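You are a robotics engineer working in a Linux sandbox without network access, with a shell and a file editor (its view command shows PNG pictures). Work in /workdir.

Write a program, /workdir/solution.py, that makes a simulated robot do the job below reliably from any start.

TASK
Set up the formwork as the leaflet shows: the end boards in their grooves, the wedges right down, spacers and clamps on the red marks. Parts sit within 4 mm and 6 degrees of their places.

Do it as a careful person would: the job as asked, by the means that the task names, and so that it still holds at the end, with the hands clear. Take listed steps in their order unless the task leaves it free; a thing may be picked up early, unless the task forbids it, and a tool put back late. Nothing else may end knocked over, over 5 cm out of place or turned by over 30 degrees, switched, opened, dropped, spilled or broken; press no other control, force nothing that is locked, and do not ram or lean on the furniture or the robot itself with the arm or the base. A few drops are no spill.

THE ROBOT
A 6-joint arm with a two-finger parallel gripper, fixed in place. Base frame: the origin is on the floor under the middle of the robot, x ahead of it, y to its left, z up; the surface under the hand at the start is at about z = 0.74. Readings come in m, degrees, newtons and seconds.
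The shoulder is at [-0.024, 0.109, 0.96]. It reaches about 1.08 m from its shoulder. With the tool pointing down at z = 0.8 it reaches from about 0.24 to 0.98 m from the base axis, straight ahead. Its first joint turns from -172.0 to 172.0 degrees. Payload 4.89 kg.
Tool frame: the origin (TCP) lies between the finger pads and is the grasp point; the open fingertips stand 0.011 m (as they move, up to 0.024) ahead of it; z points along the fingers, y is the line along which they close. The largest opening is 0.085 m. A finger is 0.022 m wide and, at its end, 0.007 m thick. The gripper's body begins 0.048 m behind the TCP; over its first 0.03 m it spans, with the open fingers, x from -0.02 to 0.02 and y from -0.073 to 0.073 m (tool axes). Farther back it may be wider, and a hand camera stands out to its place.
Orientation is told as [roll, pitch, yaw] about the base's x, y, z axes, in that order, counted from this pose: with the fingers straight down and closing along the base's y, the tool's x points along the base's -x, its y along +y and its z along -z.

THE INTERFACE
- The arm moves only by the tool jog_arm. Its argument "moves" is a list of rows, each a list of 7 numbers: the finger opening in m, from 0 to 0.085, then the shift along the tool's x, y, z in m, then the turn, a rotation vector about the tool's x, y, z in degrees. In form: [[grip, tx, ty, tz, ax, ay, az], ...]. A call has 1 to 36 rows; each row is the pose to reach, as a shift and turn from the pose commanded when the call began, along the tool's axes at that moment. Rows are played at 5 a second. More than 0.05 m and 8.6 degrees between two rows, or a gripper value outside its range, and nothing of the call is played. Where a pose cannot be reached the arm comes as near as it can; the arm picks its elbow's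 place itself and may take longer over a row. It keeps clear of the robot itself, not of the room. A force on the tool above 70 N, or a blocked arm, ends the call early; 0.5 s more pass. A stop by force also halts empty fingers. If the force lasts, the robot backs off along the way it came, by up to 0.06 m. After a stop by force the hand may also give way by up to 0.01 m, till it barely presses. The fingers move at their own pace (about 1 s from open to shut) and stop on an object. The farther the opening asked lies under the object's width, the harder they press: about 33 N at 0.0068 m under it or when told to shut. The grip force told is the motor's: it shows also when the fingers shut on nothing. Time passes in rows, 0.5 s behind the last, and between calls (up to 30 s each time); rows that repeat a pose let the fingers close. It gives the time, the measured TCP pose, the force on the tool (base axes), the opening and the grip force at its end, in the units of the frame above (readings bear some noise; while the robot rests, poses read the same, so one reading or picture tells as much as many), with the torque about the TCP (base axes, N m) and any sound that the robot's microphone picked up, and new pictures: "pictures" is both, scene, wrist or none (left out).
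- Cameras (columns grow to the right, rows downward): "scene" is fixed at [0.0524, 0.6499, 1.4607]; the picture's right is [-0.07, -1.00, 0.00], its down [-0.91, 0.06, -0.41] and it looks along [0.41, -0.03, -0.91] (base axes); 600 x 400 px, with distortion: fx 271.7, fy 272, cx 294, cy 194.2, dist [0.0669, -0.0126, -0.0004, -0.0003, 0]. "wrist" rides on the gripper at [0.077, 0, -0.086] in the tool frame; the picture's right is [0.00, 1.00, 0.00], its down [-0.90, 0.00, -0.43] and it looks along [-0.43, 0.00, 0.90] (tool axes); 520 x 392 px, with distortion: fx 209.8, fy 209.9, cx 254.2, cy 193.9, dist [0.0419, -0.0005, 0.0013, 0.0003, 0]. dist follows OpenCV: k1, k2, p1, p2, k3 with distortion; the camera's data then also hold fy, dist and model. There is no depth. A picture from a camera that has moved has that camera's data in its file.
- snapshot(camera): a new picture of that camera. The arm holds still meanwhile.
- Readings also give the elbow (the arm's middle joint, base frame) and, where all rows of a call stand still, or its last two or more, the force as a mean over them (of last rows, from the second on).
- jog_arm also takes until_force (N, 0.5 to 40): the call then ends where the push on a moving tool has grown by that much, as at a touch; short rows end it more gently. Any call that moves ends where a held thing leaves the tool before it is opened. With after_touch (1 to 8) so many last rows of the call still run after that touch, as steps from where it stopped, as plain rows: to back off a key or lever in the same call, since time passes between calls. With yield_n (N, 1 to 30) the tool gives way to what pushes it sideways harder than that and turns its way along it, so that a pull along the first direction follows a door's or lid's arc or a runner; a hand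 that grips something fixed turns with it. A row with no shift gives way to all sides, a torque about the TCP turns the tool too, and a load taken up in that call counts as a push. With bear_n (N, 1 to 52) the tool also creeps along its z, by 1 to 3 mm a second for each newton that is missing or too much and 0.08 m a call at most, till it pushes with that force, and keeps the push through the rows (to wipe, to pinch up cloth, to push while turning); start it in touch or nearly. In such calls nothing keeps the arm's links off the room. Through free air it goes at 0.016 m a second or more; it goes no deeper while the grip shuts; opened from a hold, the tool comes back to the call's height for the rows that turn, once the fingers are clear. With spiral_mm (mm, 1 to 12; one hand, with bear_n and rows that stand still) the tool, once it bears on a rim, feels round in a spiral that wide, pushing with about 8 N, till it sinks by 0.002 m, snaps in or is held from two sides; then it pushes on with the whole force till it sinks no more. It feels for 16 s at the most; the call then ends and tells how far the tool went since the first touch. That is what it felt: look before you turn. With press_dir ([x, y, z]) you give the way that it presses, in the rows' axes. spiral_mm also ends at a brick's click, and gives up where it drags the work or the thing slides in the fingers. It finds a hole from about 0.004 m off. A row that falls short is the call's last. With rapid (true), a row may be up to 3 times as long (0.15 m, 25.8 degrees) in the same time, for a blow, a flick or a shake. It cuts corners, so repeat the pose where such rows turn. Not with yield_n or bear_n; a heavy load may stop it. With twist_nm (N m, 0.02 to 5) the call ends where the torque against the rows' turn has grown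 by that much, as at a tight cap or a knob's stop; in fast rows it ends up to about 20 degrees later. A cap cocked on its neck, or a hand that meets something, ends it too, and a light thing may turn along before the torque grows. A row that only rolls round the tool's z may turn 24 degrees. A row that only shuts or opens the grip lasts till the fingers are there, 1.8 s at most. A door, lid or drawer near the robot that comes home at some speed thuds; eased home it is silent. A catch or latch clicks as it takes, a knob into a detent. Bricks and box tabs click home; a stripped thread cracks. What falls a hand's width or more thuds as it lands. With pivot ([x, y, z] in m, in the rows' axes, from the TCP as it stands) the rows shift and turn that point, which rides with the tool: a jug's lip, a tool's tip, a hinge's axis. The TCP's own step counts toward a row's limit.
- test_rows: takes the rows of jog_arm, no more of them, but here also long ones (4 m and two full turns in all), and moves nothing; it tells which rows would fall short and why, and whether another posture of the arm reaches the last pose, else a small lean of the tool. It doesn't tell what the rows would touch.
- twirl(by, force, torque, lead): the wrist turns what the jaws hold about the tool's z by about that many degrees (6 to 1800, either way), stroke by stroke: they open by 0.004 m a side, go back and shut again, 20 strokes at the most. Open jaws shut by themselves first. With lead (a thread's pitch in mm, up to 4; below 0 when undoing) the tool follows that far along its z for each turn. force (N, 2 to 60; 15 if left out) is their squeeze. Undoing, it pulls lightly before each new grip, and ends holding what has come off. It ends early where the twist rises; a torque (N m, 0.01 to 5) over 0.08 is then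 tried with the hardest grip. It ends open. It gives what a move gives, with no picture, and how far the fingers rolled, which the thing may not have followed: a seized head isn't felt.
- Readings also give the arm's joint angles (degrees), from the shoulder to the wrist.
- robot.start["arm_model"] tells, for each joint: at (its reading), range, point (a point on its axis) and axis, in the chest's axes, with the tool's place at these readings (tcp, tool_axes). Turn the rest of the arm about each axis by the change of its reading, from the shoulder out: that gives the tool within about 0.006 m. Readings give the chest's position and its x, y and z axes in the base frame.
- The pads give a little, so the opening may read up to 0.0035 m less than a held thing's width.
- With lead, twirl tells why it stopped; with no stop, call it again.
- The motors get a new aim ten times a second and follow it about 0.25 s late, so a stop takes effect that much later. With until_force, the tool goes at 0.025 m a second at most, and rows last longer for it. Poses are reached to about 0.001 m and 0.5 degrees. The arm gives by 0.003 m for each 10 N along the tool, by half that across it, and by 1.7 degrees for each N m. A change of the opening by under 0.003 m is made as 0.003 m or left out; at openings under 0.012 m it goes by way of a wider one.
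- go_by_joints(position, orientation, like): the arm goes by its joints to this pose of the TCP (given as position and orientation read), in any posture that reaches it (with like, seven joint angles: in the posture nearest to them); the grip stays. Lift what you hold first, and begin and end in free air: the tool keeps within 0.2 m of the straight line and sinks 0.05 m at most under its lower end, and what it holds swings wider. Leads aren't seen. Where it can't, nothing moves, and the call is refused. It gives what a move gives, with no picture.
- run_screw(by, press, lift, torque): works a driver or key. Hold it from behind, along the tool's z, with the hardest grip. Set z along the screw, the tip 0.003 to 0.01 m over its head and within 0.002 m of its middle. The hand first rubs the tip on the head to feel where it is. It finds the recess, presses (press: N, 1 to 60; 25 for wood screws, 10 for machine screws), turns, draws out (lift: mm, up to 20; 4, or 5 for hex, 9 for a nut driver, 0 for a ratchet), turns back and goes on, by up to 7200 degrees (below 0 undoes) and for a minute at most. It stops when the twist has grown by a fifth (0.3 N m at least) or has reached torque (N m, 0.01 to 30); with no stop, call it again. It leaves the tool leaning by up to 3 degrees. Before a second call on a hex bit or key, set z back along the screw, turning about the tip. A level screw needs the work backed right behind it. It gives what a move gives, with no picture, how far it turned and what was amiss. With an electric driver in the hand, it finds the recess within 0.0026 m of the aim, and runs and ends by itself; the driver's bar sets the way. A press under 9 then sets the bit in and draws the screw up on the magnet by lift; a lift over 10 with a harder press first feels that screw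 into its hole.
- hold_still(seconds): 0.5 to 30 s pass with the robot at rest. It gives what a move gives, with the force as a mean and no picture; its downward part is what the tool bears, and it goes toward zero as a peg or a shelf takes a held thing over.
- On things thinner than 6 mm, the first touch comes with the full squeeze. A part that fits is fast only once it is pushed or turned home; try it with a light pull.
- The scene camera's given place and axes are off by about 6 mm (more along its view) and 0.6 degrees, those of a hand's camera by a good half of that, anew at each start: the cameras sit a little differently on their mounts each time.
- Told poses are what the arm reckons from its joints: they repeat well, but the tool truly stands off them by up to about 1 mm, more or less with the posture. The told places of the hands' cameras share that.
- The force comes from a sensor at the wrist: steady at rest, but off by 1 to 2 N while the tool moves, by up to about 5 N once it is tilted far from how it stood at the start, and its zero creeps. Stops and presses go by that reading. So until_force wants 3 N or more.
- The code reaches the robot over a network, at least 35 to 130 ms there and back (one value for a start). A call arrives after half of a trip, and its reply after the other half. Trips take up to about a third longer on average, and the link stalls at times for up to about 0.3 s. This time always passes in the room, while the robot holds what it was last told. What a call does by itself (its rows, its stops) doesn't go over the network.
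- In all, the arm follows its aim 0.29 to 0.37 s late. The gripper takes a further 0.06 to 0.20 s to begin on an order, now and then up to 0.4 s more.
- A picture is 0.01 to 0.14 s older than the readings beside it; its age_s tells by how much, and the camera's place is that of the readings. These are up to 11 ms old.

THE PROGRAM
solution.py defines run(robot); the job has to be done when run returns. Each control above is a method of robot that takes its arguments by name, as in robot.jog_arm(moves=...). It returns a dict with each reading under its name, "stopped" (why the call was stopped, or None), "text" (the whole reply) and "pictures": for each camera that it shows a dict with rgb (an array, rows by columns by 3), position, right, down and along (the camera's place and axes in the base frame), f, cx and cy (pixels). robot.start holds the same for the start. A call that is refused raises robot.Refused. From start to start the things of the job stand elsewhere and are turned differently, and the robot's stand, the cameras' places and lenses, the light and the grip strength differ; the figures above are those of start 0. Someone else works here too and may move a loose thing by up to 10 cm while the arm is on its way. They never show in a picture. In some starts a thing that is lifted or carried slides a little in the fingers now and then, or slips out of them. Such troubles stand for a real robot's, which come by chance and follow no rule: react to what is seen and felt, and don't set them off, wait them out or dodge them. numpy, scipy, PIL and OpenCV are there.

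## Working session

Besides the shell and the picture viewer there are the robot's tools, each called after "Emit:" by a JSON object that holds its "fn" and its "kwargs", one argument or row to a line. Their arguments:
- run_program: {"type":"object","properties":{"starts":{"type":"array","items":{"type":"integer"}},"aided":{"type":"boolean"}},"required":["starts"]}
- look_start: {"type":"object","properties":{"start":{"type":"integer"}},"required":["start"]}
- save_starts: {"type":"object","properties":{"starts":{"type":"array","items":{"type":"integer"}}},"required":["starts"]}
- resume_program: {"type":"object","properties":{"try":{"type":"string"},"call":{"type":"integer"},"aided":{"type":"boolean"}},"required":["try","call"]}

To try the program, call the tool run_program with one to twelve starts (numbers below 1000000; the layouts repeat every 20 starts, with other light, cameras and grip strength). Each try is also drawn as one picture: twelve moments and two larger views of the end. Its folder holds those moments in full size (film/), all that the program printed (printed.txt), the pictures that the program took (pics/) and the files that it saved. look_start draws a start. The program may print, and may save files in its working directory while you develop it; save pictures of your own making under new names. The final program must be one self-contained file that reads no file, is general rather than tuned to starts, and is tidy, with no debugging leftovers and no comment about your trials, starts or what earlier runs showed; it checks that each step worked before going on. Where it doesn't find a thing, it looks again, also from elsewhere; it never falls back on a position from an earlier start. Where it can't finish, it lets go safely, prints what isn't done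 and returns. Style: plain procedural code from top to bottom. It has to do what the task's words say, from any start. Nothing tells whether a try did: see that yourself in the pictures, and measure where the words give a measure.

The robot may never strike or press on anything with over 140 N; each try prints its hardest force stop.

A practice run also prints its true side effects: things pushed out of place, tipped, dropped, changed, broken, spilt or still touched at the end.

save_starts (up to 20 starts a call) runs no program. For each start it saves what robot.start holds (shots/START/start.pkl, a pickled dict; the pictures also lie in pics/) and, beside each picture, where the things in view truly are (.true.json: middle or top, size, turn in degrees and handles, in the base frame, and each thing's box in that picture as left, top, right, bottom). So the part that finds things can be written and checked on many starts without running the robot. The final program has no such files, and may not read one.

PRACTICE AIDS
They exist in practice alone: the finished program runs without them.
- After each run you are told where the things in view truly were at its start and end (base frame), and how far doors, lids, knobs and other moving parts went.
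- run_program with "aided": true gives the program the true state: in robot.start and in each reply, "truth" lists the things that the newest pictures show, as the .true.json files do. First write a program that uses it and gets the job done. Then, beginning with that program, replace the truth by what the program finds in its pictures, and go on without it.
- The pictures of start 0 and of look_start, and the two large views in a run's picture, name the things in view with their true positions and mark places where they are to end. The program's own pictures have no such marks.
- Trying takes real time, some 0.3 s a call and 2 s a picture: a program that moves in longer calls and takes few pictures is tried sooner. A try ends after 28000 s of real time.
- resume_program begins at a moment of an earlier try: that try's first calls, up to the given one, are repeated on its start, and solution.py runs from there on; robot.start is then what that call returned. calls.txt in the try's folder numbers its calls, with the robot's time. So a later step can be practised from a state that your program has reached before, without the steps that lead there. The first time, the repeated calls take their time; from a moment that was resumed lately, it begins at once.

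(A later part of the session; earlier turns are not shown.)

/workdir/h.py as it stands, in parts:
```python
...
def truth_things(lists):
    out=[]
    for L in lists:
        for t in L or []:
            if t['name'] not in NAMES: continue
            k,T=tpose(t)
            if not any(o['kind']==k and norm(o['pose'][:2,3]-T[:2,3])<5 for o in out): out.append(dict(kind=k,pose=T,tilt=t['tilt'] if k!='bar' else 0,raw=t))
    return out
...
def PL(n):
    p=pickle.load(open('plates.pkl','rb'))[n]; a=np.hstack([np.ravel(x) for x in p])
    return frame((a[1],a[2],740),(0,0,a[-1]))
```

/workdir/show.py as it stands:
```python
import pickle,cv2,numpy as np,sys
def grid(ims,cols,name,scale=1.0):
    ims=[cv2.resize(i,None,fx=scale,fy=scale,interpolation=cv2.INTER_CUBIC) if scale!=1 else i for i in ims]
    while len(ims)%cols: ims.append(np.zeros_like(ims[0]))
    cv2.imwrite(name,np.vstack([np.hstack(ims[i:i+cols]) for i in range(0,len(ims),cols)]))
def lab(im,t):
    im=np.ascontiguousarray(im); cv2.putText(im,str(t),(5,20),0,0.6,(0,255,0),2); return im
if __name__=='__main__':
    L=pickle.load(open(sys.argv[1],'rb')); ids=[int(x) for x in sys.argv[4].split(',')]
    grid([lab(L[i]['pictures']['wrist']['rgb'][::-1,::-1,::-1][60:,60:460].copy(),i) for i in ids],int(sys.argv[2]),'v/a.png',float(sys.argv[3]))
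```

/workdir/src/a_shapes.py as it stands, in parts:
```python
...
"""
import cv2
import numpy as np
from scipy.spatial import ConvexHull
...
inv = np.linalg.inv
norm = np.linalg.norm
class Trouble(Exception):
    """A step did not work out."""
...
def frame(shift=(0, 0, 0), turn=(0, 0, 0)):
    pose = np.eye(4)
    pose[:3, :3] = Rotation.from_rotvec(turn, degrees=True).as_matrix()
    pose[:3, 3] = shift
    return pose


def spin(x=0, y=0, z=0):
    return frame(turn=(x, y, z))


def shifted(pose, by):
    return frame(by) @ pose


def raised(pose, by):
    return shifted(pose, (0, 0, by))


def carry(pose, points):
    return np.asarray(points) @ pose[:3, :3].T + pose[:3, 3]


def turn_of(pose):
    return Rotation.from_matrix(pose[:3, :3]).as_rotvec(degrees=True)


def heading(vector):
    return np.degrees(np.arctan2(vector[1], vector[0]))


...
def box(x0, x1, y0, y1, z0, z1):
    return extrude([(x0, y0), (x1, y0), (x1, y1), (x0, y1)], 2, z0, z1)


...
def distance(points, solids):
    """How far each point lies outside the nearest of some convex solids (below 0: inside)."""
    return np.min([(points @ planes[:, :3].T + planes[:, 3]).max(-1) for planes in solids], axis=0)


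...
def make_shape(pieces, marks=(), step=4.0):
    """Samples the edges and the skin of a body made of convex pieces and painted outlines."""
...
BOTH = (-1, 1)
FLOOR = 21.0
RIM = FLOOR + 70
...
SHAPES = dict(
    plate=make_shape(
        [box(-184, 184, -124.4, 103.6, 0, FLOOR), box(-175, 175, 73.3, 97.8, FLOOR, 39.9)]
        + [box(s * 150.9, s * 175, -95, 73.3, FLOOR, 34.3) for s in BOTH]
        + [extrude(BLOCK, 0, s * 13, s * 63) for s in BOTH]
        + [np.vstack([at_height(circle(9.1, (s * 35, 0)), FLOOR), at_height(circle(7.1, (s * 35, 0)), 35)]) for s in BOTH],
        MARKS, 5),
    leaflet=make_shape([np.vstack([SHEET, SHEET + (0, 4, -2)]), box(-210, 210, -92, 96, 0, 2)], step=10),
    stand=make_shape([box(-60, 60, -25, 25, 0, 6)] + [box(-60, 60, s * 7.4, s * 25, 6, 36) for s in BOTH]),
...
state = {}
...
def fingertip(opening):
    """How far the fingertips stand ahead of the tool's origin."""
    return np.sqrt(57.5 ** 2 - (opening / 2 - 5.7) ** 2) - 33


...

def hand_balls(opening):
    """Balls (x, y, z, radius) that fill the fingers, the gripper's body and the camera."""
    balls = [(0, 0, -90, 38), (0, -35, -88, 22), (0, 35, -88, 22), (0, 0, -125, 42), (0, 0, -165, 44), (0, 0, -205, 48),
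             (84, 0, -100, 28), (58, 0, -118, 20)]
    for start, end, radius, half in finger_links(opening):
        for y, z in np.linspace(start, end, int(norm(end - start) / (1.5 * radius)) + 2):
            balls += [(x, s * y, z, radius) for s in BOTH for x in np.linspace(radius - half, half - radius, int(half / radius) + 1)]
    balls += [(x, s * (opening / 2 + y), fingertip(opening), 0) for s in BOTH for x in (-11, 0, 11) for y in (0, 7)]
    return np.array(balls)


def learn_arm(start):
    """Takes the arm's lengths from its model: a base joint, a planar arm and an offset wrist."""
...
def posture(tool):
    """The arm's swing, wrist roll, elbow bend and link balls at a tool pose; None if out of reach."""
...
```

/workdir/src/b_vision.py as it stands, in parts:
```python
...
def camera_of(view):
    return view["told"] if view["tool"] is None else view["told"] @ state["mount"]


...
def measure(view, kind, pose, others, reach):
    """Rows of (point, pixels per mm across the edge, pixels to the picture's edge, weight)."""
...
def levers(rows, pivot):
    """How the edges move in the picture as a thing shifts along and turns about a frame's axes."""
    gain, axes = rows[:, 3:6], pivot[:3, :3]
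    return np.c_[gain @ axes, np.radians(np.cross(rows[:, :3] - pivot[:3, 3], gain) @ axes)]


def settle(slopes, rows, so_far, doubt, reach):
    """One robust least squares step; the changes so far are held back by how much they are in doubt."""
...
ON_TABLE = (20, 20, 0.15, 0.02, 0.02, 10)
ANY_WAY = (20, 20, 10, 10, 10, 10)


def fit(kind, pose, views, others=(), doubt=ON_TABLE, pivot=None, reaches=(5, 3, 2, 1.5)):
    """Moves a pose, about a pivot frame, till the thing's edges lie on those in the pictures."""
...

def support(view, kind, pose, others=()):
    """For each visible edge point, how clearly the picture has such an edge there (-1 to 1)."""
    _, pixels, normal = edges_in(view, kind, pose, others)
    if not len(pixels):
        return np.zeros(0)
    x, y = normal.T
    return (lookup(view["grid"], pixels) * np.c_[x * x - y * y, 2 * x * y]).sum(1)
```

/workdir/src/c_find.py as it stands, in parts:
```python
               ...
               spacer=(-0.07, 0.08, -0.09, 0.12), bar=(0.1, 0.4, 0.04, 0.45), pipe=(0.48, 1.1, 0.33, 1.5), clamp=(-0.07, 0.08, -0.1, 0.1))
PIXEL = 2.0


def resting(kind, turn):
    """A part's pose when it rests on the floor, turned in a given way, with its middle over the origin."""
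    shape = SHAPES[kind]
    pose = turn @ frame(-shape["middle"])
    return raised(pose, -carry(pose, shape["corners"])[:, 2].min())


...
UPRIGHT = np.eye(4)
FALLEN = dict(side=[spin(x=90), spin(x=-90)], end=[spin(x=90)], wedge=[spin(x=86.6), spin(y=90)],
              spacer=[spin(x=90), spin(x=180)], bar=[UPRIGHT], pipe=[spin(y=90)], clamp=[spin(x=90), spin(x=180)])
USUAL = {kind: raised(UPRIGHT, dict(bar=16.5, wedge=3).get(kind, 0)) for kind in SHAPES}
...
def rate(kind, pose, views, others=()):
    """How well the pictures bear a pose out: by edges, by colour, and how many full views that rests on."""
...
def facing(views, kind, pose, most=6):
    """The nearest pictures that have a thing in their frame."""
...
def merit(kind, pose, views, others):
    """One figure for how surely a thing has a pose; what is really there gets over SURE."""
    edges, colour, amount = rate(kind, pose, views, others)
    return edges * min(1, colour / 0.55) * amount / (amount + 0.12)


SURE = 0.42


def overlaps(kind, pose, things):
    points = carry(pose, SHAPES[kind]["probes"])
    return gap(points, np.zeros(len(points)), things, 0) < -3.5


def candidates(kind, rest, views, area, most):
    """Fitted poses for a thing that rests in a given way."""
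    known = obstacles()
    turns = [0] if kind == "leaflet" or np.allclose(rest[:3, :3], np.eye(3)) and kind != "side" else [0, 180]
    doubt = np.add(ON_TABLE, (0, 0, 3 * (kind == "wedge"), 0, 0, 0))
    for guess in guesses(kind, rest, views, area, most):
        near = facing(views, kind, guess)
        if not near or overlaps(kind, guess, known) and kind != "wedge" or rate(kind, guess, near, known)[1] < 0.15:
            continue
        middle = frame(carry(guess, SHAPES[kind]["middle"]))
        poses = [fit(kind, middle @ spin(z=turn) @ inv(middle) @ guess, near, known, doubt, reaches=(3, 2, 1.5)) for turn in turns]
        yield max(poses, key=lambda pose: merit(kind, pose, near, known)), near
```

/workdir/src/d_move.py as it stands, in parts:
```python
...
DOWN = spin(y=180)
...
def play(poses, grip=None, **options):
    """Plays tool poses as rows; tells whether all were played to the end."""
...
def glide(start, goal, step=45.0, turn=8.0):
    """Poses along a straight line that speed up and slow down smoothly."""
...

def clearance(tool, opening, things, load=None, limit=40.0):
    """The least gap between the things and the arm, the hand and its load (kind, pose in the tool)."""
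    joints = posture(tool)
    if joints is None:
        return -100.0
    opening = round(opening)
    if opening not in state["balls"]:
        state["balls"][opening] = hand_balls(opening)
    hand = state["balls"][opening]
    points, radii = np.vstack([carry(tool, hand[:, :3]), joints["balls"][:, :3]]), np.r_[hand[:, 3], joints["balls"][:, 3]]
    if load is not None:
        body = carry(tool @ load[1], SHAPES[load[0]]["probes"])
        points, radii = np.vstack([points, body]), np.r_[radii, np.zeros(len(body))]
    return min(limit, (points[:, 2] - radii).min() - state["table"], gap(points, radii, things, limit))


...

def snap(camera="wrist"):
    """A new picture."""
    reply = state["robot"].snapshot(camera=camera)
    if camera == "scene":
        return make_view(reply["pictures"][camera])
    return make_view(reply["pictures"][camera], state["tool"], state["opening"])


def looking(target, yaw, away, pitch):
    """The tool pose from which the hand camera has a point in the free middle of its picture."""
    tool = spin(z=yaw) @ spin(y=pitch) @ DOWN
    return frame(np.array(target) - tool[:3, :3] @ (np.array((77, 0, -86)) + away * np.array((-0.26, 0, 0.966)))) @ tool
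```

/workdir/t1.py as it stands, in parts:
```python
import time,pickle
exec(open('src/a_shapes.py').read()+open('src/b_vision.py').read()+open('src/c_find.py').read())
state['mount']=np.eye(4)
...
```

View /workdir/v/a.png

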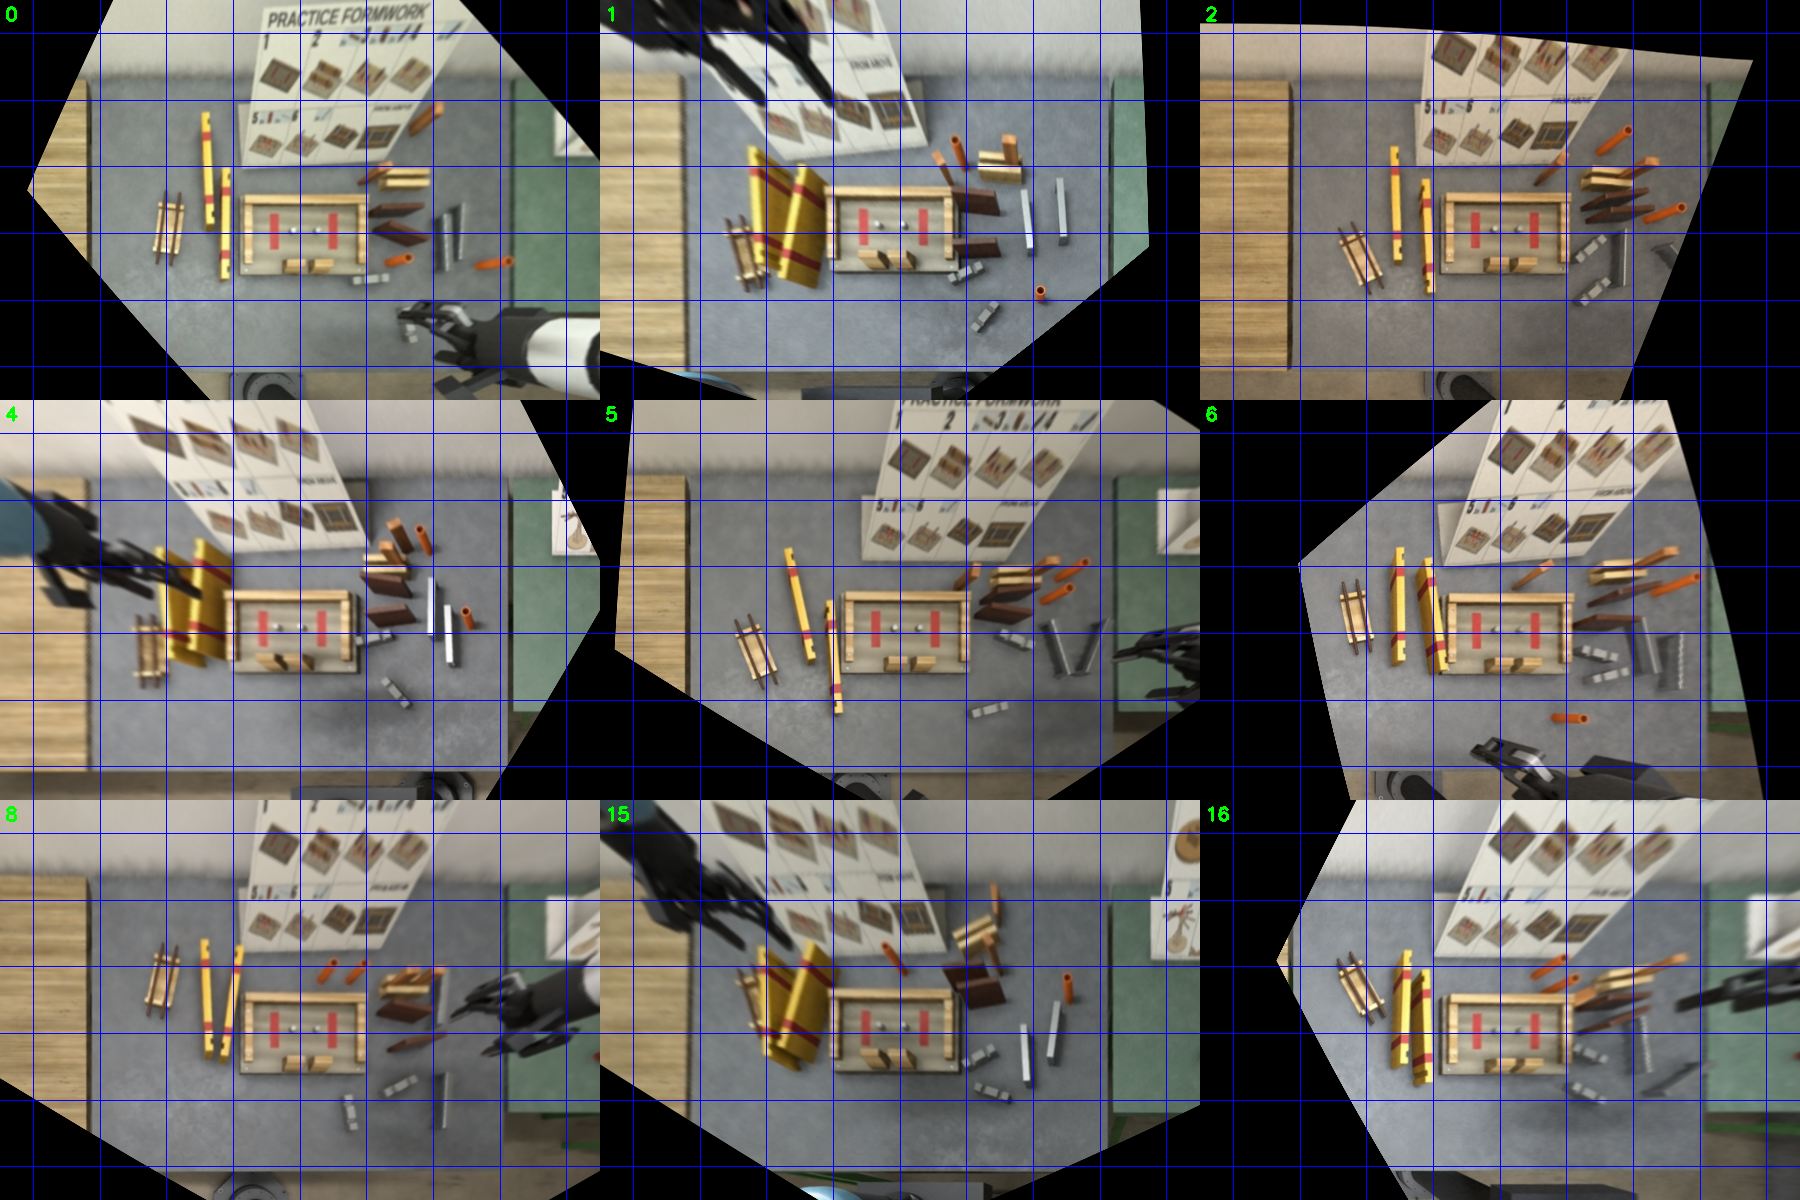

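```bash
cd /workdir && python - <<'E'
s=open('src/a_shapes.py').read()
s=s.replace('''    leaflet=make_shape(''','''    wall=make_shape([box(-700, 700, 450, 470, 0, 700)], step=100),
    leaflet=make_shape(''')
open('src/a_shapes.py','w').write(s)

s=open('src/b_vision.py').read()
s=s.replace('''ANY_WAY = (20, 20, 10, 10, 10, 10)
''','')
s=s.replace('''def support(view''','''def drift(view, things):
    """The small move that lays things of known pose on their edges in one picture."""
    pivot = frame((*view["tool"][:2, 3], state["table"] + RIM))
    change, move = np.zeros(6), np.eye(4)
    for reach in (3, 2, 1.5):
        moved = [dict(kind=thing["kind"], pose=move @ thing["pose"]) for thing in things]
        rows = np.vstack([measure(view, thing["kind"], thing["pose"], [other for other in moved if other is not thing], reach)
                          for thing in moved])
        change += settle(levers(rows, pivot), rows, change, (0.5, 0.5, 0.15, 0.02, 0.02, 0.15), reach)
        move = pivot @ frame(change[:3], change[3:]) @ inv(pivot)
    return move


def support(view''')
open('src/b_vision.py','w').write(s)

s=open('src/c_find.py').read()
s+='''

def lacking(kind=None):
    return [thing for thing in state["things"] if thing["pose"] is None and kind in (None, thing["kind"])]


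def search(views, area, kinds=None):
    """Gives poses to the things that lack one, the best borne out first. Fallen ones come second."""
    found = []
    for sure, fallen in ((0.54, False), (0.42, True)):
        for kind in filter(lacking, kinds or SHAPES):
            for rest in [resting(kind, turn) for turn in FALLEN.get(kind, ())] if fallen else [USUAL[kind]]:
                found += [[None, kind, pose, near] for pose, near in candidates(kind, rest, views, area, 6)]
        while found:
            for entry in found:
                if entry[0] is None:
                    entry[0] = merit(*entry[1:], obstacles())
            worth, kind, pose, near = max(found, key=lambda entry: entry[0])
            if worth < sure:
                break
            thing = lacking(kind)[0]
            thing["pose"] = pose
            found = [entry for entry in found if lacking(entry[1]) and not overlaps(entry[1], entry[2], [thing])
                     and norm(entry[2][:2, 3] - pose[:2, 3]) > 12]
            for entry in found:
                if norm(entry[2][:3, 3] - pose[:3, 3]) < SHAPES[kind]["radius"] + 100:
                    entry[0] = None


def lose(thing):
    thing.update(last=thing["pose"], pose=None, place=None)


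def review(views, within=350):
    """Refits the loose things that some pictures show well; those that are gone lose their pose."""
    for thing in obstacles():
        kind, pose, others = thing["kind"], thing["pose"], obstacles(thing)
        near = [view for view in facing(views, kind, pose) if norm(camera_of(view)[:3, 3] - pose[:3, 3]) < within]
        if kind in FIXED or thing["place"] or not near or rate(kind, pose, near, others)[2] < 0.3:
            continue
        height = 2 if kind == "wedge" and len(near) > 2 else 0.15
        thing["pose"] = fit(kind, pose, near, others, (2, 2, height, 0.02, 0.02, 2), reaches=(4, 3, 2, 1.5))
        if merit(kind, thing["pose"], near, others) < 0.3:
            lose(thing)
'''
s=s.replace('''SURE = 0.42


''','').replace("; what is really there gets over SURE.",".").replace('''PIXEL = 2.0
''','''PIXEL = 2.0
FIXED = ("plate", "wall", "leaflet")
''')
s=s.replace('''not near or overlaps(kind, guess, known) and kind != "wedge" or''','''not near or overlaps(kind, guess, known) or''')
open('src/c_find.py','w').write(s)

s=open('src/d_move.py').read()
a=s.index('def clearance'); b=s.index('def snap')
s=s[:a]+'''def bulk(tool, opening, load):
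    """Balls (x, y, z, radius) for the hand and its load, which is given as (kind, pose in the tool)."""
    balls = hand_balls(round(opening))
    if load is not None:
        balls = np.vstack([balls, np.insert(carry(load[1], SHAPES[load[0]]["probes"]), 3, 0, 1)])
    return np.c_[carry(tool, balls[:, :3]), balls[:, 3]]


def gap(balls, things, limit=40.0):
    """The least gap between some balls and the things, up to a limit."""
    least = limit
    for thing in things:
        shape, pose = SHAPES[thing["kind"]], thing["pose"]
        local = (balls[:, :3] - pose[:3, 3]) @ pose[:3, :3]
        near = (abs(local - shape["middle"]) - shape["half"]).max(1) - balls[:, 3] < least
        if near.any():
            least = min(least, (distance(local[near], shape["solids"]) - balls[near, 3]).min())
    return least


def headroom(balls):
    return (balls[:, 2] - balls[:, 3]).min() - state["table"]


def clearance(tool, opening, things, load=None, limit=40.0):
    """The least gap between the arm, the hand and its load, and the table and the things."""
    joints = posture(tool)
    if joints is None:
        return -100.0
    balls = np.vstack([bulk(tool, opening, load), joints["balls"]])
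    return min(headroom(balls), gap(balls, things, limit))


def route(start, goal, opening, load=None):
    """A clear way from one tool pose to another: up, across above all loose things, and down."""
    things = obstacles()

    def leg_is_clear(first, last, need, growth, wanted):
        return all(clearance(pose, opening, things, load, wanted) >= min(wanted, need + growth * norm(pose[:3, 3] - first[:3, 3]))
                   for pose in glide(first, last, 20, 6)[::-1])

    ends = (start, goal)
    needs = [max(clearance(end, opening, things, load), 0) - 1.5 for end in ends]
    top = max(end[2, 3] + max(0, 110 - headroom(bulk(end, opening, load))) for end in ends)
    for wanted in (24.0, 9.0):
        for rise in (0, 25, 55, 100, 160, 230):
            stops = []
            for end, need in zip(ends, needs):
                above = raised(end, top + rise - end[2, 3])
                drawn = [(shifted(above, -share * end[:3, 3] * (1, 1, 0)), 0.15 * (share > 0)) for share in (0, 0.03, 0.07, 0.13, 0.2)]
                stops.append(next((stop for stop, growth in drawn if clearance(stop, opening, things, load, wanted) >= wanted
                                   and leg_is_clear(end, stop, need, growth, wanted)), None))
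            if all(stop is not None for stop in stops) and leg_is_clear(*stops, wanted, 0, wanted):
                return glide(start, stops[0]) + glide(*stops) + glide(stops[1], goal) + [goal]
    return None


def obstacles(*but):
    return [thing for thing in state["things"] if thing["pose"] is not None and not any(thing is other for other in but)]


def travel(goal, grip=None):
    """Takes the hand, with what it holds, to a pose by a clear way."""
    held = state["held"]
    load = held and (held["thing"]["kind"], held["pose"])
    path = route(state["aim"], goal, max(state["opening"], grip or 0), load)
    if path is None:
        raise Trouble("there is no clear way for the hand")
    if not play(path, grip):
        raise Trouble("the hand was stopped on its way")


def slide(goal, grip=None):
    """A short straight move in free air."""
    if not play(glide(state["aim"], goal, 14, 4) + [goal], grip):
        raise Trouble("the hand was stopped on its way")


def creep(goal, force, step=2.0):
    """A slow straight move that ends at a touch; tells whether it got to the end without one."""
    move = inv(state["aim"]) @ goal
    count = int(np.clip(norm(move[:3, 3]) / step, 2, 36))
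    shares = np.arange(1, count + 1) / count
    return play([state["aim"] @ frame(move[:3, 3] * share, turn_of(move) * share) for share in shares], until_force=force)


def backed(tool, by):
    return tool @ frame((0, 0, -by))


'''+s[b:]
s=s.replace('''def snap(camera="wrist"):
    """A new picture."""
''','''def snap(camera="wrist"):
''')
s+='''def view_of(target, yaw=None, away=370, pitches=(10, 0, -10, -20, -30, -40)):
    """Takes a picture of a point from above; gives a list with that one, or an empty list."""
    for pitch in pitches:
        tool = looking(target, heading(target) if yaw is None else yaw, away, pitch)
        if clearance(tool, 85, obstacles()) > 20 and route(state["aim"], tool, 85):
            travel(tool, 85)
            return [snap()]
    return []


'''
open('src/d_move.py','w').write(s)
s=open('src/c_find.py').read()
s=s.replace('''    points = carry(pose, SHAPES[kind]["probes"])
    return gap(points, np.zeros(len(points)), things, 0) < -3.5''','''    return gap(np.insert(carry(pose, SHAPES[kind]["probes"]), 3, 0, 1), things, 0) < -3.5''')
open('src/c_find.py','w').write(s)
s=open('src/a_shapes.py').read()
s=s.replace('import cv2\n','from functools import cache\n\nimport cv2\n').replace('def hand_balls','@cache\ndef hand_balls')
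open('src/a_shapes.py','w').write(s)
E
cat > src/e_plan.py <<'E'
# ---------------------------------------------------------------- planning grasps

# Where a part can be held: the point, the yaw of the closing line from the part's y, the width
# there, how far the fingertips may reach past the point, and what speaks against that hold.
HOLDS = dict(
    side=[((x, 0, 58), 0, 20.8, (10, 4), abs(x) / 12) for x in (0, -20, 20)],
    end=[((x, 0, 58), 0, 14.8, (10, 4), abs(x) / 10) for x in (0, -15, 15, -30, 30)],
    wedge=[((0, y, 73), 90, 35, (10, 4), abs(y) / 6) for y in (0, -3, 3)] + [((0, 0, 77), 0, 19.5, (8, 3), 4)],
    spacer=[((x, 0, 19), 0, 22, (7, 3), abs(x) / 5) for x in (0, -8, 8)],
    bar=[((x, 0, 0), 0, 10.4, (7, 3), abs(x) / 12) for x in (0, -15, 15, -35, 35)],
    pipe=[((0, 0, 56), 0, 25, (10, 4), 0)],
    clamp=[((x, 0, 36), 0, 19.4, (8, 3), abs(x) / 10) for x in (0, -15, 15)])

# The turns about its middle that leave a part looking the same.
SAME = dict(
    side=[UPRIGHT, spin(y=180)], end=[UPRIGHT, spin(z=180), spin(x=180), spin(y=180)],
    wedge=[UPRIGHT, spin(z=180)], spacer=[UPRIGHT, spin(z=180)], clamp=[UPRIGHT, spin(z=180)],
    bar=[spin(z=flip) @ spin(x=roll) for flip in (0, 180) for roll in range(0, 360, 5)],
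    pipe=[spin(x=flip) @ spin(z=turn) for flip in (0, 180) for turn in range(0, 360, 15)])

LOOK = 85.0
RELEASE = 8.0


def alike(kind, pose):
    middle = frame(SHAPES[kind]["middle"])
    return [pose @ middle @ turn @ inv(middle) for turn in SAME[kind]]


def slant(tool):
    return np.degrees(np.arccos(np.clip(-tool[2, 2], -1, 1)))


def slant_cost(tool):
    return slant(tool) / 15 + (slant(tool) / 30) ** 2


def pose_cost(tools, opening, things):
    """What speaks against some tool poses: tight gaps, a stretched arm, a twisted wrist."""
    least = 6.0
    for tool in tools:
        least = clearance(tool, opening, things, limit=least)
        if least < 1.2:
            return np.inf
    joints = [posture(tool) for tool in tools]
    bend, roll = min(each["bend"] for each in joints), max(abs(each["roll"]) for each in joints)
    return (6 - least) ** 2 / 3 + max(0, 32 - bend) / 5 + roll / 200 + max(0, roll - 145) / 8


def best_setting(kind, in_hand, width, goals, things, bound=np.inf):
    """Of some goals, the one that suits a hold best, as (cost, goal); the goal is None if none does."""
    back = inv(in_hand)
    options = [(goal["cost"] + slant_cost(goal["pose"] @ back), index) for index, goal in enumerate(goals)
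               if goal["pose"][2, :3] @ back[:3, 2] < -0.35]
    best = bound, None
    for cost, index in sorted(options):
        if cost >= best[0]:
            break
        goal = goals[index]
        tool = goal["pose"] @ back
        way = [shifted(tool, goal["way"] * goal["hover"] * share) for share in (0, 1.0, 0.5)]
        cost += pose_cost(way + [backed(tool, 30)], width + RELEASE, things)
        if cost < best[0] and posture(raised(way[1], 30)):
            best = cost, goal
    return best


def best_grasp(thing, goals, bound=np.inf):
    """The best way to take a thing so that it can be set at one of some goals; None if there is none."""
    kind, others = thing["kind"], obstacles(thing)
    options = []
    for index, (point, yaw, width, depths, cost) in enumerate(HOLDS[kind]):
        for tilt in np.arange(-97.5, 98, 7.5):
            for flip in (0, 180) if kind == "side" else (0,):
                for depth in depths:
                    grasp = frame(point, (0, 0, yaw + flip)) @ spin(y=tilt) @ DOWN @ frame((0, 0, depth - fingertip(width)))
                    options += [(cost + (depths[0] - depth) / 4 + slant_cost(pose @ grasp), pose, grasp, width)
                                for pose in state["alike"](kind, thing["pose"]) if pose[2, :3] @ grasp[:3, 2] < -0.4]
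    best, settings = None, {}
    for cost, pose, grasp, width in sorted(options, key=lambda option: option[0]):
        tool = pose @ grasp
        if cost >= bound:
            break
        if not all(posture(each) for each in (tool, raised(tool, 45), backed(tool, LOOK))):
            continue
        if id(grasp) not in settings:
            settings[id(grasp)] = best_setting(kind, inv(grasp), width, goals, others)[0]
        cost += settings[id(grasp)]
        way = [tool, backed(tool, 25), backed(tool, 55), backed(tool, LOOK), raised(tool, 45)]
        for slack in (16, 11, 7):
            if cost + (16 - slack) / 6 >= bound:
                break
            total = cost + (16 - slack) / 6 + pose_cost(way, width + slack, others)
            if total < bound and gap(bulk(tool, width + slack, None), [thing]) > 1.2:
                bound = total
                best = dict(thing=thing, cost=total, turn=inv(thing["pose"]) @ pose, grasp=grasp, width=width, opening=width + slack)
    return best


E
sed -i 's/state\["alike"\](kind, thing\["pose"\])/poses/; s/^    options = \[\]$/    poses, options = alike(kind, thing["pose"]), []/; s/for index, (point, yaw, width, depths, cost) in enumerate(HOLDS\[kind\]):/for point, yaw, width, depths, cost in HOLDS[kind]:/' src/e_plan.py
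cat > src/f_form.py <<'E'
# ---------------------------------------------------------------- the form

# The leaflet's steps. A place is a kind of part and a side of the plate.
STEPS = [(kind, side) for kind in ("side", "end", "wedge", "spacer", "bar", "pipe", "clamp") for side in (1, -1)]
NAMES = dict(side="side board", end="end board", wedge="wedge", spacer="spacer", bar="bar", pipe="pipe", clamp="clamp")

# How far above its place a part waits for the last look, and how far above it it first meets a rim.
HOVER = dict(side=32, end=80, wedge=80, spacer=80, bar=62, pipe=26, clamp=40)
ENTRY = dict(side=13, end=70, wedge=38, spacer=70, bar=10, pipe=14, clamp=30)


def home(place):
    """Where the leaflet puts a part."""
    kind, side = place
    return state["plate"]["pose"] @ dict(
        side=frame((0, side * 62.6, FLOOR), (0, 0, 90 + side * 90)), end=frame((side * 125, 0, FLOOR), (0, 0, 90)),
        wedge=frame((side * 38, -78.4, FLOOR + 0.3), (3.4, 0, 0)), spacer=frame((side * 85, 0, FLOOR), (0, 0, 90)),
        bar=frame((0, side * 25, FLOOR + 22.2)), pipe=frame((side * 35, 0, FLOOR)),
        clamp=frame((side * 85, 0, RIM - 30.2), (0, 0, 90)))[kind]


def part_at(place):
    return next((thing for thing in state["things"] if thing["place"] == place), None)


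def spanning(kind, first, last, z):
    """The level pose, at a height over the table, whose x runs through two points."""
    return frame((*(first + last)[:2] / 2, state["table"] + z), (0, 0, heading(last - first)))


def point_of(place, point):
    """A point of a set part, given as it would lie in the plate's frame if the part were right at home."""
    part = part_at(place)
    return carry(part["pose"] @ inv(home(place)) @ state["plate"]["pose"], point)


def target(place):
    """Where to set a part so that it fits those that are set already."""
    kind, side = place
    plate = state["plate"]["pose"]
    if place == ("side", -1):
        return shifted(home(place), -2 * plate[:3, 1])
    if kind in ("end", "spacer", "clamp"):
        x, _, z = carry(inv(plate), home(place)[:3, 3])
        first, last = (point_of(("side", s), (x, s * 58, RIM)) for s in BOTH)
        if kind == "end":
            return spanning(kind, first, last, z)
        return shifted(home(place), plate[:3, 1] * carry(inv(plate), (first + last) / 2)[1])
    if kind == "bar":
        pose = spanning(kind, *(point_of(("spacer", s), (s * 85, side * 25, FLOOR + 22)) for s in BOTH), FLOOR + 22.2)
        return pose @ frame((-carry(inv(plate), pose[:3, 3])[0], 0, 0))
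    return home(place)


def goals_for(place):
    """The poses in which a part may be let go at its place, each with the way in and a cost.

    The back board and the wedges go in aslant, along the rail and the blocks. A spacer may be let
    go on one edge, leaning inward so that the knuckles clear the end board, and a wedge part way down.
    """
    kind, side = place
    plate, pose = state["plate"]["pose"], target(place)
    way = plate[:3, :3] @ (0, -0.09 if kind == "wedge" or place == ("side", 1) else 0, 1)
    variants = [(pose, 0, 0)]
    if kind == "spacer":
        edge = plate @ frame((side * 74, 0, FLOOR))
        variants += [(edge @ spin(y=-side * lean) @ inv(edge) @ pose, 0, lean / 6) for lean in (6, 9, 12, 15, 18)]
    if kind == "wedge":
        variants += [(shifted(pose, way * short), short, 2 + short / 4) for short in (6, 12)]
    return [dict(pose=each, rest=final, way=way, hover=HOVER[kind] - short, cost=cost, place=place)
            for variant, short, cost in variants for each, final in zip(alike(kind, variant), alike(kind, pose))]


def offset(kind, pose, wanted):
    """How far a part is off a pose, in mm at its middle and in degrees, and its pose as named nearest to that."""
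    named = max(alike(kind, pose), key=lambda each: np.trace(wanted[:3, :3].T @ each[:3, :3]))
    middle, axis = SHAPES[kind]["middle"], dict(bar=0, pipe=2).get(kind)
    turn = norm(turn_of(inv(wanted) @ named))
    if axis is not None:
        turn = np.degrees(np.arcsin(min(1, norm(np.cross(wanted[:3, axis], named[:3, axis])))))
    return norm(carry(named, middle) - carry(wanted, middle)), turn, named


E
cat > t5.py <<'E'
exec(open('h.py').read())
def scene_things(n):
    L=[json.load(open(f))['things'] for f in glob.glob(f'shots/{n}/pics/*.true.json')]
    TT=truth_things(L)
    for t in TT:
        t['place']=None
        if t['tilt']>10:
            c=np.array(t['raw']['centre'])*1000
            t['pose']=frame((*c[:2],740),(0,0,t['raw']['yaw']))@resting('wedge',FALLEN['wedge'][0 if c[2]<750 else 1])
    B=[t for t in TT if t['kind']=='bar']
    if len(B)==2 and not any(t['kind']=='rack' for t in TT):
        T=B[0]['pose'].copy(); T[:2,3]=(B[0]['pose'][:2,3]+B[1]['pose'][:2,3])/2; T[2,3]=740; TT.append(dict(kind='rack',pose=T,place=None))
    return TT
if __name__=='__main__':
  for n in map(int,sys.argv[1:]):
    S=pickle.load(open(f'shots/{n}/start.pkl','rb')); learn_arm(S)
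    plate=dict(kind='plate',pose=PL(n),place=None)
    state.update(table=740.,plate=plate,held=None,things=[plate,dict(kind='wall',pose=PL(n),place=None)]+scene_things(n))
    out=[]; t0=time.time()
    for place in STEPS:
        k=place[0]; G=goals_for(place); best=None
        C=[t for t in state['things'] if t['kind']==k and not t['place']]
        for t in C: best=best_grasp(t,G,best['cost'] if best else np.inf) or best
        if best:
            t=best['thing']; tool=t['pose']@best['turn']@best['grasp']; c,g=best_setting(k,inv(best['grasp']),best['width'],G,obstacles(t)); tp=g['pose']@inv(best['grasp'])
            old=t['pose']; t['pose']=None
            r=route(raised(tool,45),raised(shifted(tp,g['way']*g['hover']),30),best['width'],(k,inv(best['grasp'])))
            out.append(f"{k[:2]} {best['cost']:.0f}/{slant(tool):.0f}/{slant(tp):.0f}/{best['opening']-best['width']:.0f}"+('' if r else ' NOROUTE'))
        else:
            out.append(f'{k} NONE({len(C)})'); t=C[0] if C else dict(kind=k)
            if not C: state['things'].append(t)
        t.update(pose=home(place),place=place)
    print(n,' | '.join(out),f'{time.time()-t0:.0f}s',flush=True)
E
(python t5.py 0 1 2 3 4 5 6 7 8 9 > /tmp/a.txt 2>&1 & python t5.py 10 11 12 13 14 15 16 17 18 19 > /tmp/b.txt 2>&1; wait; cat /tmp/a.txt /tmp/b.txt)
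```

```text
0 si 2/0/0/16 | si 3/15/15/16 | en 0/0/0/16 | en 1/0/0/16 | we 5/0/3/16 | we 15/30/30/16 | sp 5/0/18/16 | spacer NONE(1) | ba 9/0/15/16 | ba 9/5/15/16 | pi 0/0/0/16 | pi 0/0/0/16 | cl 1/0/0/16 | cl 0/0/0/16 22s
1 si 0/0/0/16 | si 0/0/0/16 | en 0/0/0/16 | en 0/0/0/16 | we 6/0/3/16 | we 6/0/3/16 | sp 5/0/18/16 | sp 5/0/18/16 | ba 9/0/15/16 | ba 9/0/15/16 | pi 0/0/0/16 | pi 0/0/0/16 | cl 0/0/0/16 | cl 0/0/0/16 25s
2 si 1/0/0/16 | si 1/0/0/16 | en 0/0/0/16 | en 0/0/0/16 | we 5/0/3/16 | we 6/0/3/16 | sp 5/0/18/16 | sp 5/0/18/16 | ba 9/0/15/16 | ba 9/0/15/16 | pi 0/0/0/16 | pi 3/15/15/16 | cl 0/0/0/16 | cl 0/0/0/16 17s
3 si 1/0/0/16 | si 0/0/0/16 | en 0/0/0/16 | en 0/0/0/16 | we 7/8/8/16 | we 8/15/15/16 | sp 5/0/18/16 | sp 5/0/18/16 | ba 9/0/15/16 | ba 9/0/15/16 | pi 0/0/0/16 | pi 0/0/0/16 | cl 0/0/0/16 | cl 0/0/0/16 21s
4 si 1/0/0/16 | si 1/0/0/16 | en 0/0/0/16 | en 1/0/0/16 | we 5/0/3/16 | we 6/0/3/16 | sp 5/0/18/16 | sp 5/0/18/16 | ba 9/0/15/16 | ba 9/0/15/16 | pi 0/0/0/16 | pi 0/0/0/16 | cl 0/0/0/16 | cl 0/0/0/16 23s
5 si 0/0/0/16 | si 0/0/0/16 | en 0/0/0/16 | en 0/0/0/16 | we 5/0/3/16 | we 6/0/3/16 | sp 5/0/18/16 | sp 5/0/18/16 | ba 9/0/15/16 | ba 9/0/15/16 | pi 0/0/0/16 | pi 1/0/0/16 | cl 0/0/0/16 | cl 0/0/0/16 17s
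6 si 0/0/0/16 | si 1/0/0/16 | en 0/0/0/16 | en 0/0/0/16 | we 6/0/3/16 | we 8/8/8/16 | sp 5/0/18/16 | sp 5/0/18/16 | ba 9/0/15/16 | ba 9/0/15/16 | pi 0/0/0/16 | pi 2/8/7/16 | cl 0/0/0/16 | cl 0/0/0/16 19s
7 si 1/0/0/16 | si 1/0/0/16 | en 0/0/0/16 | en 0/0/0/16 | we 7/8/8/16 | we 7/8/8/16 | sp 5/0/18/16 | sp 5/0/18/16 | ba 9/0/15/16 | ba 9/0/15/16 | pi 0/0/0/16 | pi 4/23/23/16 | cl 0/0/0/16 | cl 1/8/7/16 18s
8 si 0/0/0/16 | si 1/0/0/16 | en 0/0/0/16 | en 0/0/0/16 | we 5/0/3/16 | we 5/0/3/16 | sp 5/0/18/16 | sp 5/0/18/16 | ba 10/15/15/16 | ba 13/15/15/16 | pi 0/0/0/16 | pi 0/0/0/16 | cl 0/0/0/16 | cl 0/0/0/16 23s
9 si 1/0/0/16 | si 2/8/7/16 | en 0/0/0/16 | en 0/0/0/16 | we 6/0/3/16 | we 7/8/8/16 | sp 5/0/18/16 | sp 5/0/18/16 | ba 13/15/15/16 | ba 17/20/15/16 | pi 0/0/0/16 | pi 0/0/0/16 | cl 0/0/0/16 | cl 0/0/0/16 22s
10 si 1/0/0/16 | si 1/0/0/16 | en 0/0/0/16 | en 0/0/0/16 | we 5/0/3/16 | we 6/0/3/16 | sp 5/0/18/16 | sp 5/0/18/16 | ba 9/0/15/16 | ba 9/0/15/16 | pi 0/0/0/16 | pi 0/0/0/16 | cl 1/0/0/11 | cl 0/0/0/16 19s
11 si 0/0/0/16 | si 0/0/0/16 | en 0/0/0/16 | en 0/0/0/16 | we 6/0/3/16 | we 7/8/8/16 | sp 5/0/18/16 | sp 5/0/18/16 | ba 9/0/15/16 | ba 9/0/15/16 | pi 0/0/0/16 | pi 1/8/7/16 | cl 0/0/0/16 | cl 0/0/0/16 25s
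12 si 0/0/0/16 | si 0/0/0/16 | en 0/0/0/16 | en 0/0/0/16 | we 5/0/3/16 | we 7/8/8/16 | sp 5/0/18/16 | spacer NONE(1) | ba 9/0/15/16 | ba 9/0/15/16 | pi 4/22/23/16 | pi 6/23/23/16 | cl 0/0/0/16 | cl 0/0/0/16 21s
13 si 1/0/0/16 | si 1/0/0/16 | en 0/0/0/16 | en 0/0/0/16 | we 5/0/3/16 | we 5/0/3/16 | sp 5/0/18/16 | sp 5/0/18/16 | ba 9/0/15/16 | ba 9/0/15/16 | pi 0/0/0/16 | pi 0/0/0/16 | cl 0/0/0/16 | cl 0/0/0/16 22s
14 si 0/0/0/16 | si 1/0/0/16 | en 0/0/0/16 | en 0/0/0/16 | we 5/0/3/16 | we 6/0/3/16 | sp 5/0/18/16 | sp 5/0/18/16 | ba 9/0/15/16 | ba 9/0/15/16 | pi 0/0/0/16 | pi 3/15/15/16 | cl 0/0/0/16 | cl 0/0/0/16 22s
15 si 1/0/0/16 | si 1/0/0/16 | en 0/0/0/16 | en 0/0/0/16 | we 5/0/3/16 | wedge NONE(1) | sp 5/0/18/16 | sp 5/0/18/16 | ba 9/0/15/16 | ba 9/0/15/16 | pi 0/0/0/16 | pi 0/0/0/16 | cl 0/0/0/16 | cl 0/0/0/16 17s
16 si 1/0/0/16 | si 1/0/0/16 | en 0/0/0/16 | en 0/0/0/16 | we 5/0/3/16 | we 18/19/68/16 | sp 5/0/18/16 | sp 5/0/18/16 | ba 9/0/15/16 | ba 9/0/15/16 | pi 0/0/0/16 | pi 0/0/0/16 | cl 0/0/0/16 | cl 0/0/0/16 16s
17 si 1/0/0/16 | si 1/0/0/16 | en 0/0/0/16 | en 0/0/0/16 | we 5/0/3/16 | we 5/0/3/16 | sp 5/0/18/16 | sp 5/0/18/16 | ba 9/5/15/16 | ba 10/10/15/16 | pi 0/0/0/16 | pi 0/0/0/16 | cl 0/0/0/16 | cl 0/0/0/16 22s
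18 si 1/0/0/16 | si 1/0/0/16 | en 0/0/0/16 | en 0/0/0/16 | we 6/0/3/16 | we 6/0/3/16 | sp 5/0/18/16 | sp 5/0/18/16 | ba 9/0/15/16 | ba 9/0/15/16 | pi 0/0/0/16 | pi 0/0/0/16 | cl 0/0/0/16 | cl 0/0/0/16 21s
19 si 1/0/0/16 | si 1/0/0/16 | en 0/0/0/16 | en 0/0/0/16 | we 5/0/3/16 | we 5/0/3/16 | sp 5/0/18/16 | sp 5/0/18/16 | ba 9/0/15/16 | ba 9/0/15/16 | pi 0/0/0/16 | pi 0/0/0/16 | cl 0/0/0/16 | cl 0/0/0/16 20s
```

```bash
cd /workdir && cat > t6.py <<'E'
__name__='x'
exec(open('t5.py').read())
def setup(n,upto):
    S=pickle.load(open(f'shots/{n}/start.pkl','rb')); learn_arm(S)
    plate=dict(kind='plate',pose=PL(n),place=None)
    state.update(table=740.,plate=plate,held=None,things=[plate,dict(kind='wall',pose=PL(n),place=None)]+scene_things(n))
    for place in STEPS[:upto]:
        t=[t for t in state['things'] if t['kind']==place[0] and not t['place']][0]; t.update(pose=home(place),place=place)
    return plate['pose']
def who(tool,op,things):
    b=np.vstack([bulk(tool,op,None),posture(tool)['balls']])
    return ' '.join(f"{t['kind']}:{gap(b,[t]):.1f}" for t in things if gap(b,[t])<10)+f' table:{headroom(b):.1f}'
for upto in (4,5,6,8,9):
    P=setup(1,upto); place=STEPS[upto]; G=goals_for(place)
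    t=[t for t in state['things'] if t['kind']==place[0] and not t['place']][0]
    b=best_grasp(t,G); c,g=best_setting(place[0],inv(b['grasp']),b['width'],G,obstacles(t)); tp=g['pose']@inv(b['grasp'])
    print(place,'grasp',b['grasp'][:3,3],b['grasp'][:3,1],'cost',round(c,1),g['cost'],'tool',(inv(P)@tp)[:3,3],(inv(P)@tp)[:3,2],who(tp,b['width']+8,obstacles(t)),'|',who(backed(tp,30),b['width']+8,obstacles(t)),'|',who(raised(tp,g['hover']/2),b['width']+8,obstacles(t)))
for n in (0,12):
    P=setup(n,6)
    for t in state['things']:
        if t['kind']=='spacer':
            L=inv(P)@t['pose']; tool=t['pose']@frame((0,0,19))@DOWN@frame((0,0,7-24))
            print(n,L[:3,3],heading(L[:3,0]),who(tool,29,obstacles(t)))
E
python t6.py
```

```text
('wedge', 1) grasp [-0.   -0.   86.28] [-1.  0.  0.] cost 5.4 5.0 tool [ 38.   -84.6  119.42] [-0.    0.06 -1.  ] side:6.5 table:96.5 |  table:126.5 |  table:130.5
('wedge', -1) grasp [-0.   -0.   86.28] [-1.  0.  0.] cost 5.4 5.0 tool [-38.   -84.6  119.42] [-0.    0.06 -1.  ] side:6.5 table:96.5 |  table:126.5 |  table:130.5
('spacer', 1) grasp [-0.    0.   36.26] [0. 1. 0.] cost 4.7 3.0 tool [73.26  0.   58.88] [ 0.31 -0.   -0.95] plate:7.6 end:8.2 table:29.5 |  table:58.0 |  table:69.5
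('bar', 1) grasp [-0.   0.  21.5] [0. 1. 0.] cost 7.5 0 tool [ 0.   19.44 63.97] [-0.    0.26 -0.97] side:1.8 side:6.4 table:36.3 |  table:65.2 | side:8.4 table:67.3
('bar', -1) grasp [-0.   0.  21.5] [0. 1. 0.] cost 7.5 0 tool [  0.   -19.44  63.97] [-0.   -0.26 -0.97] side:6.4 side:1.8 table:36.3 |  table:65.2 | side:8.4 table:67.3
0 [ 303.13 -269.26    0.  ] 102.69999999999999  table:12.2
0 [ 189.09 -138.41    0.  ] 5.6999999999999975 plate:-6.7 table:12.2
12 [ 198.99 -129.73    0.  ] -144.50000000000003 plate:-5.8 side:9.3 table:12.2
12 [305.11 -42.26   0.  ] -3.500000000000007  table:12.2
```

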